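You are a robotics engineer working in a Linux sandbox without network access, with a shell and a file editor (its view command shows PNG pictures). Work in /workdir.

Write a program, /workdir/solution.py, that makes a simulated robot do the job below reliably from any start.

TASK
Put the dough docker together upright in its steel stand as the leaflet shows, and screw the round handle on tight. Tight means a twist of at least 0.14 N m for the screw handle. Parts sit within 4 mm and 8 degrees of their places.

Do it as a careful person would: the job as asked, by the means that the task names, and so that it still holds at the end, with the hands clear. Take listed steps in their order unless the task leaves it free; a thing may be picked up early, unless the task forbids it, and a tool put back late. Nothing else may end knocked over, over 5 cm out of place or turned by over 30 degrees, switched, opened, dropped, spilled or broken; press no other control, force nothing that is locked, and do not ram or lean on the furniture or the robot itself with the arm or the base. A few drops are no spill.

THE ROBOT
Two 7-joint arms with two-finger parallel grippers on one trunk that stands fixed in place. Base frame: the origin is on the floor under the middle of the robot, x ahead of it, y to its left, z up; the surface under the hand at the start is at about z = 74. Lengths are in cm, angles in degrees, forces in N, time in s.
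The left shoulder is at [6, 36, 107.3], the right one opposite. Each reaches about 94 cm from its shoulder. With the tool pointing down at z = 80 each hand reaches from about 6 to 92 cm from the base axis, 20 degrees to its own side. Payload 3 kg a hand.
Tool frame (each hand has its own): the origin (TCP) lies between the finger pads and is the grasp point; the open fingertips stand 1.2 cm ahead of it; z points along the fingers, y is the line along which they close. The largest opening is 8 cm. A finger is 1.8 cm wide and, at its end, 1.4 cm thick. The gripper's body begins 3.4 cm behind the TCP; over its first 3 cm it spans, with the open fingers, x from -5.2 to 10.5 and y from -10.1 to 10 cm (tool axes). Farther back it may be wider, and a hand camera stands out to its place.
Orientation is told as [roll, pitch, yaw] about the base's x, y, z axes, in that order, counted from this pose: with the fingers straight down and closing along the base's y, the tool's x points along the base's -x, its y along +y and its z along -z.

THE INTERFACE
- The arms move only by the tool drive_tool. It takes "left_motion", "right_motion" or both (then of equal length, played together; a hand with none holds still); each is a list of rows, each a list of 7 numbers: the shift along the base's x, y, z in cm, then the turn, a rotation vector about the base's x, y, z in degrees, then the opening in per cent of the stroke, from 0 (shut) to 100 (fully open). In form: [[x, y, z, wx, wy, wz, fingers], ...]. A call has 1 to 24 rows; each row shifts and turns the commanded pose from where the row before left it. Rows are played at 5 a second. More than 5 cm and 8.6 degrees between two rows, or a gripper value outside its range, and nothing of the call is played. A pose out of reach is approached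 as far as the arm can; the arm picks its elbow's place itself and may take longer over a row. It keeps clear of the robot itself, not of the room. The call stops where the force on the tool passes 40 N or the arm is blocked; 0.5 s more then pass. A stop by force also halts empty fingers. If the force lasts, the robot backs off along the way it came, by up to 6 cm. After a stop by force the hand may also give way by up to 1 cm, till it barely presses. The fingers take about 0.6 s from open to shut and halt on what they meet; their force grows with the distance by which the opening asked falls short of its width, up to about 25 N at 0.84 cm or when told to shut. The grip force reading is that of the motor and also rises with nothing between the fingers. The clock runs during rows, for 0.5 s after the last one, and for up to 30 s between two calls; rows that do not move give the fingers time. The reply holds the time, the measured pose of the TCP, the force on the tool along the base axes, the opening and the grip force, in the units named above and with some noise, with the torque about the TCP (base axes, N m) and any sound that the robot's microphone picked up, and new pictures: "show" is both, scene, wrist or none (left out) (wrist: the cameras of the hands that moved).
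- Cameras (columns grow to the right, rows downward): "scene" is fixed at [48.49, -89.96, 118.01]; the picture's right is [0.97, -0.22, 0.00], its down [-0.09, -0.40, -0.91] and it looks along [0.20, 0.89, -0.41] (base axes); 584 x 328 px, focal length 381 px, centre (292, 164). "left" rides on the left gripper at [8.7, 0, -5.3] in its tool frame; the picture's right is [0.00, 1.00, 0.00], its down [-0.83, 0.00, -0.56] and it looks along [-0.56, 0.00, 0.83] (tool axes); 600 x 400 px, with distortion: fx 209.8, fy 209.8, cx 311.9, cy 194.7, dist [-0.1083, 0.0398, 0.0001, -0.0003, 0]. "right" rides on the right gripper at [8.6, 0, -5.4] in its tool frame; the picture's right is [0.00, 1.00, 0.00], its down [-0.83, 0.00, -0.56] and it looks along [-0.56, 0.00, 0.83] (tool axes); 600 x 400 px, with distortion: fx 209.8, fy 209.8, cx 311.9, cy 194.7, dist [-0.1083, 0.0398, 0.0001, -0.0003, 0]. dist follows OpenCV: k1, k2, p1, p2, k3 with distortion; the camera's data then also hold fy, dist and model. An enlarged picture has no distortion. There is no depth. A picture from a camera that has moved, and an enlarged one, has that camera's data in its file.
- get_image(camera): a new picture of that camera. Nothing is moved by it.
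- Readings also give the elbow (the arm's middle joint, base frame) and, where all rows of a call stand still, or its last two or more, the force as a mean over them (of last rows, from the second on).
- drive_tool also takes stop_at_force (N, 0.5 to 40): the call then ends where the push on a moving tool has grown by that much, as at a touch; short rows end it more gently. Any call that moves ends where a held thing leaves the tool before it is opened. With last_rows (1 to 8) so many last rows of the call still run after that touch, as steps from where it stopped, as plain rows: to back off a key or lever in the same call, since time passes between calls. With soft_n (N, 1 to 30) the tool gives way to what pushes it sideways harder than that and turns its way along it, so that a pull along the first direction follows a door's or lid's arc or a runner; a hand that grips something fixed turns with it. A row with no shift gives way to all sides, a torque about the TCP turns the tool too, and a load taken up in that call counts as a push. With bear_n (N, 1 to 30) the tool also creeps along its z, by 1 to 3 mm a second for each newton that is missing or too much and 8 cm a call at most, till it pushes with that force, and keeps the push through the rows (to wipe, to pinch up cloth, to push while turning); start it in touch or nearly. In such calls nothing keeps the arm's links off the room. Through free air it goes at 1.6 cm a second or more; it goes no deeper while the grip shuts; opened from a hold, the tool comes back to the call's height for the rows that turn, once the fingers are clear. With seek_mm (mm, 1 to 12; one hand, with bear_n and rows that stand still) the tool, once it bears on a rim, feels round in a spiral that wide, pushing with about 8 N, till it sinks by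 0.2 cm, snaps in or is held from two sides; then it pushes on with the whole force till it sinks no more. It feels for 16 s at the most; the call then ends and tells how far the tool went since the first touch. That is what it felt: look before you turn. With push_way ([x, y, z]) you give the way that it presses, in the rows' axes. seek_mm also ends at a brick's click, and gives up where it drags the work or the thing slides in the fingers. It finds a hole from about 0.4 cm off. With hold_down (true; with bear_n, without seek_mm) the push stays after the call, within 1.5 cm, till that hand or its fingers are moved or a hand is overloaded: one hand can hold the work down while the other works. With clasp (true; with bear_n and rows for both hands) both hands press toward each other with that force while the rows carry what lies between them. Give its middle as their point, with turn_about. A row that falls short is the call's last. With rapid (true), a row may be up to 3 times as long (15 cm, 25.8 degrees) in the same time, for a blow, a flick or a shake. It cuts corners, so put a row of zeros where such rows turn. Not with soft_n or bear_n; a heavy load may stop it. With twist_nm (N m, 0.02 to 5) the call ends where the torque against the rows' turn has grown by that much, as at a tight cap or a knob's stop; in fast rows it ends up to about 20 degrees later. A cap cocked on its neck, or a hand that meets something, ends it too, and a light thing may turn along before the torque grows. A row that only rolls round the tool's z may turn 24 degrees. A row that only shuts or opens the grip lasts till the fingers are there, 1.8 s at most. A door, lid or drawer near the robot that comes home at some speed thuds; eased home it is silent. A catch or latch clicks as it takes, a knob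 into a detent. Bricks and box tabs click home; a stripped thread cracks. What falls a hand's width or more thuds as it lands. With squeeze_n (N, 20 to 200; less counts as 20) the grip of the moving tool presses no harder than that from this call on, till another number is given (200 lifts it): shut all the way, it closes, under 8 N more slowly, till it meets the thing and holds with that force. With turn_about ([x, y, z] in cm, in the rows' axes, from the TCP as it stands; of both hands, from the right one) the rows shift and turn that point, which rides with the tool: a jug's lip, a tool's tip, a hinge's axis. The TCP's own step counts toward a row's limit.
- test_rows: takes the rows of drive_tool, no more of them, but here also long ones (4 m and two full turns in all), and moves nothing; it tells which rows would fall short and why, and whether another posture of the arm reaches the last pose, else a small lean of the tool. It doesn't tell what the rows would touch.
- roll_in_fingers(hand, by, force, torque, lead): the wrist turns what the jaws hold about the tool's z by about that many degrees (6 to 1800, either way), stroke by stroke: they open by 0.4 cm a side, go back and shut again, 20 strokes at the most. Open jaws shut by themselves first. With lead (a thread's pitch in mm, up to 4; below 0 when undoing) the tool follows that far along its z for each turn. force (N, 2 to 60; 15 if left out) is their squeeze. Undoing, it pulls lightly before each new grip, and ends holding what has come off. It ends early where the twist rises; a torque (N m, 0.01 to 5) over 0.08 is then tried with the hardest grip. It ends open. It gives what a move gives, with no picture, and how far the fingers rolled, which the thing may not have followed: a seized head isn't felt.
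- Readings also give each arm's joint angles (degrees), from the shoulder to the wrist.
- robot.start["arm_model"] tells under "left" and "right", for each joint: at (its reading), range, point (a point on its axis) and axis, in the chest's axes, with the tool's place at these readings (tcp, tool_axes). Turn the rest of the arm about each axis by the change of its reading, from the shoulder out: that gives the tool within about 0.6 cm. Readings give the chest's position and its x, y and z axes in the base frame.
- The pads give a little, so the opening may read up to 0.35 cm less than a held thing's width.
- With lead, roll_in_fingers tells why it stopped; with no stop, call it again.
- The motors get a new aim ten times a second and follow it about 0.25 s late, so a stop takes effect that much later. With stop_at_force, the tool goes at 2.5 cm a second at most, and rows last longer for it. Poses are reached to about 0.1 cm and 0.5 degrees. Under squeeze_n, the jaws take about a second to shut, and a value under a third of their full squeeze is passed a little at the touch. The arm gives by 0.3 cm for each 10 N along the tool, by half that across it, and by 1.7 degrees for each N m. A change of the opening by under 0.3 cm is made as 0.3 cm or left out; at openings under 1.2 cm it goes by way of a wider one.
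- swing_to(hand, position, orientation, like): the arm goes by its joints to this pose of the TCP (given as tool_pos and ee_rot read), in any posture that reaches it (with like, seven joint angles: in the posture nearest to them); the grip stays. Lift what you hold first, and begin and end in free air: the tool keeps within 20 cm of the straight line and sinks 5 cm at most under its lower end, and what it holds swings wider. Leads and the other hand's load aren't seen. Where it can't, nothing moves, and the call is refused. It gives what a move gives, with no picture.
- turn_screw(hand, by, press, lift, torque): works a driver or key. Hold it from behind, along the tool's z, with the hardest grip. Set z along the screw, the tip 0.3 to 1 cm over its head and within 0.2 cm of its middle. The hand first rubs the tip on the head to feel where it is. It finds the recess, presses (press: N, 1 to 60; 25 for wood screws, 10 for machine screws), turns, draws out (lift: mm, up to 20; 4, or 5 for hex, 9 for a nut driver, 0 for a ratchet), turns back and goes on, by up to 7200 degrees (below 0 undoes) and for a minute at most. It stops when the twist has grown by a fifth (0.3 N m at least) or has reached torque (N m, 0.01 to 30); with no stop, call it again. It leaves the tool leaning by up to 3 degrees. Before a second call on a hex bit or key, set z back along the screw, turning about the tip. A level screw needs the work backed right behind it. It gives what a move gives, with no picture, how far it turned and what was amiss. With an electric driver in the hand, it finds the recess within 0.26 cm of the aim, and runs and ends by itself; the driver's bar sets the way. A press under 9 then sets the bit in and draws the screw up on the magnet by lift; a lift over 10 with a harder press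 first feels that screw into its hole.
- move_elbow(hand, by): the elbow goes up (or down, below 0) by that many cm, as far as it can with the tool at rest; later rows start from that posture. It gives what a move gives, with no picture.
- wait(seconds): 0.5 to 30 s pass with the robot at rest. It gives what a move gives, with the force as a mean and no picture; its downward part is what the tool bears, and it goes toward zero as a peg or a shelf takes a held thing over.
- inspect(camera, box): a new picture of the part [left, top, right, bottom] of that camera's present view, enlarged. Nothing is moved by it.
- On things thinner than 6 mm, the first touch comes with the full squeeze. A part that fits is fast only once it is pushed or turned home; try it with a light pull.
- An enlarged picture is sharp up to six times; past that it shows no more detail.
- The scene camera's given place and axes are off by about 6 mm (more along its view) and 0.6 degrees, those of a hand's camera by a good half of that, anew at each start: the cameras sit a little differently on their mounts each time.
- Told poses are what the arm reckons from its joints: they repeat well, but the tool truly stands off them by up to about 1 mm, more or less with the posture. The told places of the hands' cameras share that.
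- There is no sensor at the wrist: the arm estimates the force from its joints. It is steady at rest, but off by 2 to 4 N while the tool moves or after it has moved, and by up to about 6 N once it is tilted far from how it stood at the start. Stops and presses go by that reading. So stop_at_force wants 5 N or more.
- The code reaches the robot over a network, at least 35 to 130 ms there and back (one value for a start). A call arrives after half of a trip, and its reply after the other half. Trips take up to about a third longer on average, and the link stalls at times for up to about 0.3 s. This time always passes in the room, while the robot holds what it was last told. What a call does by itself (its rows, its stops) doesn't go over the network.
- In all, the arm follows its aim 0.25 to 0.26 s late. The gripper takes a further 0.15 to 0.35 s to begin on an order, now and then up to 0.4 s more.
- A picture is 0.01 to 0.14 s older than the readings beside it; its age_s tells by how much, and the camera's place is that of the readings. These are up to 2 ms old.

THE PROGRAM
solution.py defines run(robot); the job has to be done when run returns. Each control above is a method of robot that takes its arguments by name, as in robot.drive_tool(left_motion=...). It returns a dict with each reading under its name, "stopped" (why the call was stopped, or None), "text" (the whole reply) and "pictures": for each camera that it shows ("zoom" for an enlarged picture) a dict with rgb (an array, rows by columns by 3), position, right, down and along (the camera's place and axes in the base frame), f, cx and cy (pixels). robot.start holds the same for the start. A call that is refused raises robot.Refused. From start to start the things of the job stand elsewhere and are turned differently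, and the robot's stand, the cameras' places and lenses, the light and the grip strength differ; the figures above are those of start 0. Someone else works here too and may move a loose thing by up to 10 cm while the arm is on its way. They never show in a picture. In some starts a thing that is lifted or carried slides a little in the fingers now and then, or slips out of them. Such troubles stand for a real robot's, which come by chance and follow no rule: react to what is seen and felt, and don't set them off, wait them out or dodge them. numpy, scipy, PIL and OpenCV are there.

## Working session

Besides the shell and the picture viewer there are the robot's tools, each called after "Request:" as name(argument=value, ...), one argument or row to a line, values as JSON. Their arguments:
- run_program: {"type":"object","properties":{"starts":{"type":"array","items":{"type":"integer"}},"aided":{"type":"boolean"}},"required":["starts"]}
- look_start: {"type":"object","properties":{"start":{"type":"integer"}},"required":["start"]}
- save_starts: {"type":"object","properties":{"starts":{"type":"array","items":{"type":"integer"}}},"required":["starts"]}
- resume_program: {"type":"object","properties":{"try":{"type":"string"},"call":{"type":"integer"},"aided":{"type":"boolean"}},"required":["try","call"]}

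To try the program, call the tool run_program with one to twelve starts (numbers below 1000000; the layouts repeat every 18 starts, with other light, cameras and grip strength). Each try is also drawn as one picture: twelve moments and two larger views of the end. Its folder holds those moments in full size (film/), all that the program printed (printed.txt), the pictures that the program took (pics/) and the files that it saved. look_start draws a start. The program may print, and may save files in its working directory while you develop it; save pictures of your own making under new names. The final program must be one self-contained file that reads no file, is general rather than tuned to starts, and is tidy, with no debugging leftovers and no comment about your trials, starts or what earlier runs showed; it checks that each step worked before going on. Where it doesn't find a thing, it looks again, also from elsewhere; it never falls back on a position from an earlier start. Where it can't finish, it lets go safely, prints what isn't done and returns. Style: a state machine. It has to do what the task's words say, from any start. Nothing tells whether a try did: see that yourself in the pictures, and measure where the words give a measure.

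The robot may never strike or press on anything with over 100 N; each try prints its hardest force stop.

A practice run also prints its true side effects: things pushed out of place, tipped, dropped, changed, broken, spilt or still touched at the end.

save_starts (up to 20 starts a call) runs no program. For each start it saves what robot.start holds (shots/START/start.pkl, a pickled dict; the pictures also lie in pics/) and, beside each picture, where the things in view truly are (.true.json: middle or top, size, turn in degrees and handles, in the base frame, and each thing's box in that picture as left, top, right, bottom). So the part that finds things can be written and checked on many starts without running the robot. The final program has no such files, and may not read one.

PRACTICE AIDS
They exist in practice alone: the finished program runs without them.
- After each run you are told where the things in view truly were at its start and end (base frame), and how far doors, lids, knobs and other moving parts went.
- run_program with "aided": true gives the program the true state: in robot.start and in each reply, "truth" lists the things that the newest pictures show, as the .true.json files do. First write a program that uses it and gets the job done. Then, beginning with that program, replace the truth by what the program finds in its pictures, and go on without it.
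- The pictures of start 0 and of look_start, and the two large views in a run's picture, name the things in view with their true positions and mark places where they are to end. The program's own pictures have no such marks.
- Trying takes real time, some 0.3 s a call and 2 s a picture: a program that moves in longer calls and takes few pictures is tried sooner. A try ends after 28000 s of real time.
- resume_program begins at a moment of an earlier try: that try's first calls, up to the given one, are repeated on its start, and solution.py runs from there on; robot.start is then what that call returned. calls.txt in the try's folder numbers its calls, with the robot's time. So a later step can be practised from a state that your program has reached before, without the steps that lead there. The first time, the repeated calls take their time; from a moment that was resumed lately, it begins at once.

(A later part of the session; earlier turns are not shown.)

```bash
cd /workdir && wc -l dev/p*.py && cat build.py
```

```text
  114 dev/p0_base.py
  214 dev/p1_vision.py
  147 dev/p2_models.py
  252 dev/p3_arm.py
  253 dev/p4_scene.py
  167 dev/p5_find.py
  322 dev/p6_job.py
 1469 total
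import sys,os
src=''.join(open(f'/workdir/dev/{n}').read() for n in sorted(os.listdir('/workdir/dev')) if n[0]=='p' and n[1].isdigit() and n.endswith('.py'))
if sys.argv[1:2]!=['final']:
    src+=open('/workdir/dev/harness.py').read()+'\n'.join(open(a).read() if os.path.exists(a) else a for a in sys.argv[1:])+'\n'
compile(src,'s','exec'); open('/workdir/solution.py','w').write(src); print(src.count('\n'),'lines')
```

```bash
cd /workdir && cat dev/p0_base.py dev/p1_vision.py dev/p2_models.py
```

```text
"""Put the dough docker together in its stand and screw the handle on.

Lengths are in cm and angles in degrees. A "frame" is a 4x4 matrix; a "pose" is
[x, y, z, roll, pitch, yaw] of a tool, with the yaw counted on past a half turn.
"""
import contextlib
import itertools

import cv2
import numpy as np
from scipy import ndimage
from scipy.spatial.transform import Rotation

# ---------------------------------------------------------------- geometry

X, Y, Z = np.eye(3)
TOOL_DOWN = np.diag([-1.0, 1.0, -1.0])


def unit(v):
    return v / np.maximum(np.linalg.norm(v, axis=-1, keepdims=True), 1e-9)


def turn(vector):
    """Rotation matrix of a rotation vector."""
    return Rotation.from_rotvec(vector, degrees=True).as_matrix()


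def turn_vector(matrix):
    return Rotation.from_matrix(matrix).as_rotvec(degrees=True)


def turn_onto(a, b):
    """The least rotation that takes direction a to direction b."""
    axis = np.cross(a, b)
    return turn(unit(axis if np.linalg.norm(axis) > 1e-9 else X) * angle(a, b))


def angle(a, b):
    return np.degrees(np.arccos(np.clip(unit(a) @ unit(b), -1, 1)))


def heading(v):
    return np.degrees(np.arctan2(v[..., 1], v[..., 0]))


def wrap(a, period=360):
    return (a + period / 2) % period - period / 2


def apart(a, b):
    """Distance of two points as seen from above."""
    return np.linalg.norm(np.asarray(a)[..., :2] - np.asarray(b)[..., :2], axis=-1)


def frame(position=(0, 0, 0), rotation=np.eye(3)):
    """One frame, or many of many positions or rotations."""
    result = np.zeros(np.broadcast_shapes(np.shape(position)[:-1], np.shape(rotation)[:-2]) + (4, 4))
    result[..., :3, :3], result[..., :3, 3], result[..., 3, 3] = rotation, position, 1
    return result


def level(position, yaw=0.0):
    return frame(position, turn(np.multiply.outer(yaw, Z)))


def inverse(f):
    return frame(-f[:3, :3].T @ f[:3, 3], f[:3, :3].T)


def carry(f, points):
    """Points of frame f, told in the frame that f is told in."""
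    return np.asarray(points) @ f[:3, :3].T + f[:3, 3]


def tool_axes(poses):
    return Rotation.from_euler("xyz", np.asarray(poses)[..., 3:], degrees=True).as_matrix() @ TOOL_DOWN


def frame_of(pose):
    return frame(pose[:3], tool_axes(pose))


def pose_of(f):
    turns = Rotation.from_matrix(f[..., :3, :3] @ TOOL_DOWN).as_euler("xyz", degrees=True)
    return np.concatenate([f[..., :3, 3], turns], axis=-1)


def pose_near(f, other):
    """The pose of a frame, with the yaw that is nearest to another pose's."""
    pose = pose_of(f)
    pose[5] = other[5] + wrap(pose[5] - other[5])
    return pose


def shifted(pose, shift):
    return np.asarray(pose) + np.r_[shift, 0, 0, 0]


def circle(radius, z, count=48):
    a = np.arange(count) * 2 * np.pi / count
    return np.c_[radius * np.cos(a), radius * np.sin(a), np.full(count, z)]


def lathe(*profile, count=48):
    """Points on a round convex body with the given (radius, z) profile."""
    return np.vstack([circle(r, z, count) for r, z in profile])


def block(*values):
    """Every combination of the given values, one in each row."""
    return np.array(list(itertools.product(*values)), float)


# ---------------------------------------------------------------- pictures

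WOOD = np.array([0.26, -0.41])  # log(R/G), log(B/G) of the table top in a neutral picture


def soft(value, width):
    return np.clip(0.5 + value / (2 * width), 0, 1)


class View:
    """An undistorted picture and the frame of its camera."""

    def __init__(self, picture, tone=(*WOOD, 4.85)):
        rgb = np.ascontiguousarray(picture["rgb"])
        self.f, self.centre = picture["f"], np.array([picture["cx"], picture["cy"]])
        if picture.get("dist") is not None:
            lens = np.array([[self.f, 0, self.centre[0]], [0, self.f, self.centre[1]], [0, 0, 1]])
            rgb = cv2.undistort(rgb, lens, np.array(picture["dist"], float))
        axes = np.c_[picture["right"], picture["down"], picture["along"]]
        self.camera = frame(picture["position"], Rotation.from_matrix(axes).as_matrix())
        self.size = np.array(rgb.shape[1::-1])
        self.logs = np.log(cv2.GaussianBlur(rgb.astype(np.float32), (0, 0), 1.0 if self.f > 400 else 0.7) + 6)
        self.tone = tone  # the wood's two colour ratios and its log brightness in this camera
        self.hidden = np.zeros(rgb.shape[:2], np.uint8)
        self.maps = {}

    def seen_from(self, f):
        """The same view, with its camera told in frame f."""
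        other = object.__new__(View)
        other.__dict__.update(self.__dict__, camera=inverse(f) @ self.camera)
        return other

    def local(self, points):
        return (points - self.camera[:3, 3]) @ self.camera[:3, :3]

    def project(self, points):
        p = self.local(points)
        return p[..., :2] / np.maximum(p[..., 2:], 0.3) * self.f + self.centre

    def inside(self, pixels, margin=2):
        return np.all((pixels >= margin) & (pixels <= self.size - 1 - margin), axis=-1)

    def read(self, image, pixels):
        pixels = np.asarray(pixels, np.float32)
        flat = pixels.ndim == 2
        values = cv2.remap(image, pixels[None] if flat else pixels, None, cv2.INTER_LINEAR,
                           borderMode=cv2.BORDER_REPLICATE)
        return values[0] if flat else values

    def paint(self, bodies, mask=None):
        """Mask of convex bodies, each given by its points."""
        mask = np.zeros_like(self.hidden) if mask is None else mask
        for body in bodies:
            hull = cv2.convexHull(np.clip(self.project(body), -2e4, 2e4).astype(np.float32))
            cv2.fillConvexPoly(mask, np.round(hull * 8).astype(np.int32), 1, shift=3)
        return mask

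    def colour(self, name):
        """How well each pixel shows the named colour, from 0 to 1."""
        if name not in self.maps:
            red = self.logs[..., 0] - self.logs[..., 1] + WOOD[0] - self.tone[0]
            blue = self.logs[..., 2] - self.logs[..., 1] + WOOD[1] - self.tone[1]
            light = self.logs.mean(2) - self.tone[2]
            grey = np.minimum.reduce([soft(blue - 0.6 * red + 0.38, 0.1), soft(red + 0.2, 0.1),
                                      soft(0.13 - blue, 0.08), soft(0.3 - red, 0.08)])
            self.maps[name] = {
                "red": lambda: soft(red + 0.5 * blue - 0.33, 0.2),
                "blue": lambda: soft(blue - 0.4 * red - 0.22, 0.2),
                "green": lambda: np.minimum(soft(-0.15 - red, 0.15), soft(-0.1 - blue, 0.1)),
                "wood": lambda: np.minimum.reduce([soft(red - 0.1, 0.08), soft(0.55 - red, 0.1),
                                                   soft(-0.25 - blue, 0.08), soft(light + 0.8, 0.2)]),
                "grey": lambda: grey,
                "pale": lambda: np.minimum(grey, soft(light + 0.6, 0.2)),
                "black": lambda: np.minimum(grey, soft(-0.4 - light, 0.2)),
                "dark": lambda: soft(-0.75 - light, 0.6),
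                "any": lambda: np.zeros_like(light),
            }[name]().astype(np.float32)
        return self.maps[name]

    def layers(self, name):
        """The three log colours and the named colour's map, as one image."""
        if (name, "layers") not in self.maps:
            self.maps[name, "layers"] = np.dstack([self.logs, self.colour(name)])
        return self.maps[name, "layers"]


class Shape:
    """A thing's edges: the outline of its convex bodies, and lines on its faces.

    The plain bodies lack its colour. A line is given as its points, the normals of the face that it
    lies on, and whether the colour ends there.
    """

    def __init__(self, colour, bodies=(), lines=(), plain=()):
        self.colour, self.lines = colour, list(lines)
        self.bodies = list(bodies) + list(plain)
        self.coloured = [True] * len(bodies) + [False] * len(plain)

    def edges(self, place, view, count=160):
        """Points along the edges in view, their outward normals, and whether the colour ends there."""
        pieces = []
        for body, coloured in zip(self.bodies, self.coloured):
            hull = cv2.convexHull(view.project(carry(place, body)).astype(np.float32), returnPoints=False).ravel()
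            pieces.append((body[hull], body[np.roll(hull, -1)], np.tile((coloured, True), (len(hull), 1))))
        eye = carry(inverse(place), view.camera[:3, 3])
        for line, face, coloured in self.lines:
            k = np.flatnonzero((unit(eye - line) * face).sum(1)[:-1] > 0.12)
            pieces.append((line[k], line[k + 1], np.tile((coloured, False), (len(k), 1))))
        starts, ends, flags = (np.vstack(column) for column in zip(*pieces))
        if not len(starts):
            return starts, starts[:, :2], flags[:, 0]
        a, b = view.project(carry(place, starts)), view.project(carry(place, ends))
        lengths = np.minimum(np.linalg.norm(b - a, axis=1), 900)
        run = np.cumsum(lengths)
        marks = np.arange(1.0, run[-1], np.clip(run[-1] / count, 2, 12))
        k = np.searchsorted(run, marks)
        points = ends[k] - ((run[k] - marks) / lengths[k])[:, None] * (ends - starts)[k]
        normals = unit(b - a)[k, ::-1] * [1, -1]
        pixels = view.project(carry(place, points))
        keep = view.inside(pixels)
        if keep.any():
            keep &= view.read(view.hidden, pixels) == 0
            if len(self.bodies) > 1:
                whole = view.paint([carry(place, body) for body in self.bodies])
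                keep &= ~flags[k, 1] | (view.read(whole, np.round(pixels + 2.2 * normals)) == 0)
        return points[keep], normals[keep], flags[k, 0][keep]


def edge_strength(view, colour, pixels, normals, coloured, reach):
    """Offsets along each normal and how much an edge shows there, from 0 to 1."""
    step = max(1.0, reach / 16)
    offsets = np.arange(-reach - step, reach + step + 0.01, step)
    profile = view.read(view.layers(colour), pixels[:, None] + offsets[:, None] * normals[:, None])
    change = profile[:, 2:] - profile[:, :-2]
    contrast = np.linalg.norm(change[..., :3], axis=2)
    contrast = contrast / (contrast + 0.14)
    if colour == "any":
        return offsets[1:-1], contrast
    ending = np.clip(-change[..., 3], 0, None)
    share = (coloured * (0.55 - 0.4 * profile[:, -1, 3]))[:, None]
    return offsets[1:-1], (1 - share) * contrast + share * ending / (ending + 0.1)


def find_edges(view, colour, pixels, normals, coloured, reach):
    """For each pixel: how far along its normal the likeliest edge lies, and its strength."""
    offsets, strength = edge_strength(view, colour, pixels, normals, coloured, reach)
    rows = np.arange(len(pixels))
    peaks = np.zeros_like(strength)
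    peaks[:, 1:-1] = strength[:, 1:-1] * (strength[:, 1:-1] >= np.maximum(strength[:, :-2], strength[:, 2:]))
    best = np.clip(np.argmax(peaks * (1 - 0.45 * (offsets / reach) ** 2), axis=1), 1, len(offsets) - 2)
    left, top, right = (strength[rows, best + i] for i in (-1, 0, 1))
    between = np.clip(0.5 * (left - right) / np.minimum(left - 2 * top + right, -1e-6), -0.5, 0.5)
    return offsets[best] + between * (offsets[1] - offsets[0]), peaks[rows, best]


def best_shift(view, shape, place, reach):
    """The shift in the picture, up to reach pixels, that lays the shape best on edges."""
    points, normals, coloured = shape.edges(place, view)
    if len(points) < 10:
        return np.zeros(2)
    span = int(reach * 1.42) + 2
    offsets, strength = edge_strength(view, shape.colour, view.project(carry(place, points)), normals, coloured, span)
    line = np.arange(-reach, reach + 0.01, max(1.0, reach / 30))
    shifts = np.stack(np.meshgrid(line, line), -1).reshape(-1, 2)
    column = (shifts @ normals.T - offsets[0]) / (offsets[1] - offsets[0])
    votes = view.read(strength.astype(np.float32) ** 2,
                      np.dstack([column, np.broadcast_to(np.arange(len(points)), column.shape)])).mean(1)
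    return shifts[np.argmax(votes * (1 - 0.1 * (shifts ** 2).sum(1) / reach ** 2))]


def fit(sights, guess, spread, reaches=(16, 10, 6, 4, 3), search=0.0, slack=1.0):
    """Lay a thing on its edges in several views; gives its frame and the share of edge that is met.

    sights: (view, shape) pairs. spread: how far the guess may be off, as three shifts and three
    turns. search: how far to look for it first. slack: scales how far the views may disagree.
    """
    place = guess.copy()
    ranges = np.array([np.linalg.norm(view.local(place[:3, 3])) for view, _ in sights])
    scales = np.array([view.f for view, _ in sights]) / ranges
    shifts = np.array([best_shift(view, shape, place, min(search * scale, 110)) if search else np.zeros(2)
                       for (view, shape), scale in zip(sights, scales)])
    loose = np.repeat(slack * scales * (0.005 + 0.0025 * ranges), 2)
    prior = 1 / np.r_[spread, loose] ** 2
    met = [0.0]
    for reach in reaches:
        normal, gradient, met = np.diag(prior), np.zeros(len(prior)), []
        off = np.r_[place[:3, 3] - guess[:3, 3], turn_vector(place[:3, :3] @ guess[:3, :3].T), shifts.ravel()]
        for i, (view, shape) in enumerate(sights):
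            points, normals, coloured = shape.edges(place, view)
            if len(points) < 10:
                met.append(0.0)
                continue
            points = carry(place, points)
            pixels = view.project(points) + shifts[i]
            miss, strength = find_edges(view, shape.colour, pixels, normals, coloured, reach)
            local = view.local(points)
            pull = np.c_[normals, -(normals * local[:, :2]).sum(1) / local[:, 2]] * (view.f / local[:, 2:])
            pull = pull @ view.camera[:3, :3].T
            rows = np.zeros((len(points), len(prior)))
            rows[:, :3] = pull
            rows[:, 3:6] = np.radians(np.cross(points - place[:3, 3], pull))
            rows[:, 6 + 2 * i:8 + 2 * i] = normals
            trust = np.clip(strength / 0.3 - 1, 0, 1)
            weight = trust / (1 + (miss / (0.4 * reach)) ** 2) * 60 / len(points)
            normal += rows.T @ (rows * weight[:, None])
            gradient += rows.T @ (weight * miss)
            met.append(np.mean(trust * np.exp(-0.5 * (miss / 1.5) ** 2)))
        step = np.linalg.solve(normal, gradient - prior * off)
        place = frame(place[:3, 3] + step[:3], turn(step[3:6]) @ place[:3, :3])
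        shifts = shifts + step[6:].reshape(-1, 2)
    discord = np.max(np.abs(shifts.ravel()) / loose)
    return place, 0.5 * (np.mean(met) + np.min(met)) / (1 + (discord / 6) ** 4)


# ---------------------------------------------------------------- the things of the job


class Solid:
    """An upright prism on a rounded rectangle; with no half sides it is a cylinder."""

    def __init__(self, radius, low, high, half=(0, 0), at=(0, 0)):
        self.radius, self.low, self.high, self.half, self.at = radius, low, high, np.array(half), np.array(at)
        ring = circle(radius, 0, 48) @ turn(Z * 3.75)
        ring[:, :2] += np.sign(ring[:, :2]) * half + at
        self.points = np.vstack([ring + Z * low, ring + Z * high])

    def distance(self, points):
        side = np.linalg.norm(np.maximum(np.abs(points[..., :2] - self.at) - self.half, 0), axis=-1) - self.radius
        up = np.maximum(self.low - points[..., 2], points[..., 2] - self.high)
        return np.hypot(np.maximum(side, 0), np.maximum(up, 0)) + np.minimum(np.maximum(side, up), 0)

    def rim(self, side):
        """The edge of its top (1) or bottom (-1) face."""
        return self.points[np.r_[0:48, 0] + 48 * (side > 0)], side * Z, False

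    def rims(self):
        return [self.rim(1), self.rim(-1)]


class Kind:
    """A sort of thing: the room it takes, how it looks and, for a part, how it is held.

    A part's z runs up the axle. width lies between the jaws, grips are the places along z where it may
    be held, azimuths the ways round z, and it fits in its place at every multiple of period.
    """

    def __init__(self, name, solids, shape, width=0.0, grips=(0.0,), azimuths=range(0, 360, 15), period=15):
        self.name, self.solids, self.shape = name, solids, shape
        self.width, self.grips, self.azimuths, self.period = width, grips, azimuths, period
        self.points = np.vstack([solid.points for solid in solids])
        self.low, self.high = self.points[:, 2].min(), self.points[:, 2].max()
        self.radius = apart(self.points, (0, 0)).max()

    def distance(self, points):
        return np.min([solid.distance(points) for solid in self.solids], axis=0)


def ring_kind(name, colour, radius):
    body, bore = Solid(radius, -0.5, 0.5), Solid(0.54, -0.5, 0.5)
    return Kind(name, [body], Shape(colour, [body.points], body.rims() + bore.rims()), width=2 * radius)


def pin_wheel_kind():
    boss, hub, bore = Solid(1.09, -0.7, 0.7), Solid(1.8, -0.4, 0.4), Solid(0.53, -0.7, 0.7)
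    pin = lathe((0.36, 1.6), (0.36, 2.075), (0.2, 2.67), (0.12, 2.75), count=12) @ turn(Y * 90).T
    shape = Shape("grey", [boss.points, hub.points] + [pin @ turn(Z * a).T for a in range(0, 360, 30)],
                  boss.rims() + hub.rims() + bore.rims())
    return Kind("pin wheel", [boss, Solid(2.75, -0.3, 0.3)], shape, width=5.4, azimuths=range(15, 360, 30), period=30)


def handle_kind():
    """Its steel ferrule is at the lower end."""
    ferrule, bore = Solid(1.24, -3.5, -3.0), Solid(0.42, -3.5, -2.0)
    grip, cap = Solid(1.22, -3.0, 3.0), Solid(0.89, 3.0, 3.5)
    seam = grip.rim(-1)[0][::-1]
    shape = Shape("black", [np.vstack([grip.points, cap.points])],
                  [ferrule.rim(-1), bore.rim(-1), cap.rim(1), (seam, unit(seam * [1, 1, 0]), True)], [ferrule.points])
    return Kind("handle", [ferrule, grip, cap], shape, width=2.4, grips=(1.9, 0.0))


def axle_kind():
    """Its frame lies at the tip of the thread."""
    solids = [Solid(0.4, -1.4, 0), Solid(0.5, -12, -1.4), Solid(1.3, -12.6, -12), Solid(0.3, -19.6, -12.6, half=(0.6, 0.9))]
    return Kind("axle", solids, axle_shape(-19.6), width=1.0, grips=(-3.0,), period=180)


def axle_shape(lowest):
    """The axle from its tip down to where it is hidden."""
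    collar, thread = Solid(1.3, -12.6, -12), lathe((0.4, -1.4), (0.4, -0.1), (0.3, 0))
    rod = Solid(0.5, max(lowest, -12), -1.4).points
    if lowest > -12.1:
        return Shape("any", [thread, rod], [Solid(0.3, -1, 0).rim(1)])
    grip = np.vstack([Solid(radius, z, -12.6, half=(0.6, 0.9)).points for radius, z in ((0.3, lowest + 0.15), (0.15, lowest))])
    return Shape("black", [grip], [collar.rim(1)], plain=[collar.points, rod, thread])


def board_kind(name, length, pegs, extras=()):
    plate = Solid(1.3, 0, 1.2, half=(length / 2 - 1.3, 8.7))
    solids = [plate, *extras] + [Solid(0.4, 1.2, 2.0, at=peg) for peg in pegs]
    return Kind(name, solids, Shape("green", [solid.points for solid in (plate, *extras)], [plate.rim(1)]))


def stand_kind():
    disc, boss = Solid(7.0, 0, 2.0), Solid(2.6, 2.0, 5.2)
    return Kind("stand", [disc, boss], Shape("grey", [disc.points, boss.points], [disc.rim(1), boss.rim(1)]))


def leaflet_kind():
    """Its frame lies in the middle of the sheet's foot, with x up the sheet."""
    sheet = Solid(0.1, -12, 0, half=(15.0, 20.9), at=(15.1, 0))
    return Kind("leaflet", [sheet], Shape("grey", [block((0.2, 30.25), (-21, 21), (0,))]))


def pads_shape(gap):
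    """The edges of the two black finger pads, in the tool's frame."""
    seams = np.array([[[0.861, 0.945, 0.8], [0.871, 0.94, -0.45]], [[0.7, 0.8, -0.534], [-0.7, 0.8, -0.535]],
                      [[0.86, 0.1, 1.014], [0.86, 0.7, 1.029]], [[-0.84, 0.6, -0.517], [-0.84, 0.05, -0.503]]])
    seams = seams + Y * gap / 2
    return Shape("dark", lines=[(line, unit(X - Z), True) for line in (*seams, *(seams * [1, -1, 1])[:, ::-1])])


GUIDE, SPACER = ring_kind("guide wheel", "red", 2.6), ring_kind("spacer", "blue", 1.1)
PIN_WHEEL, HANDLE, AXLE = pin_wheel_kind(), handle_kind(), axle_kind()
STAND, LEAFLET = stand_kind(), leaflet_kind()
HOLDER = Solid(0.05, 1.2, 4.2, half=(1.85, 2.15), at=(7, 5.5))
AXLE_BOARD = board_kind("axle board", 23, [(0, -4), (0, 1.5), (0, 7), (-7.5, -4), (-7.5, 5.5)],
                        [HOLDER, Solid(1.7, 1.2, 2.8, at=(7, -3.5))])
PIN_BOARD = board_kind("pin wheel board", 21, [(4, -5), (4, 4), (-6, 4), (-6, -5)])
SOCKET = Shape("any", lines=[Solid(2.57, 2, 5.2).rim(1), Solid(0.01, 1, 5.2, half=(0.94, 1.24)).rim(1)])
STANDING_AXLE = axle_shape(-15.4)
TABLE = 74.0
SOCKET_FLOOR = 1.0  # over the table
LEAFLET_LEAN = 61.1  # from the level
COLLAR_TOP, THREAD = -12.0, 1.4  # along the axle

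# The leaflet's steps, from the stand up.
ORDER = [AXLE, GUIDE, PIN_WHEEL, SPACER, PIN_WHEEL, SPACER, PIN_WHEEL, SPACER, PIN_WHEEL, GUIDE, HANDLE]


class Thing:
    """A thing in the room, and the views in which it was measured."""

    def __init__(self, kind, place):
        self.kind, self.place, self.views = kind, place, []

    @property
    def middle(self):
        return carry(self.place, Z * (self.kind.low + self.kind.high) / 2)

    @property
    def points(self):
        return carry(self.place, self.kind.points)

    @property
    def bodies(self):
        return [carry(self.place, solid.points) for solid in self.kind.solids]

    def distance(self, points):
        return self.kind.distance(carry(inverse(self.place), points))
```

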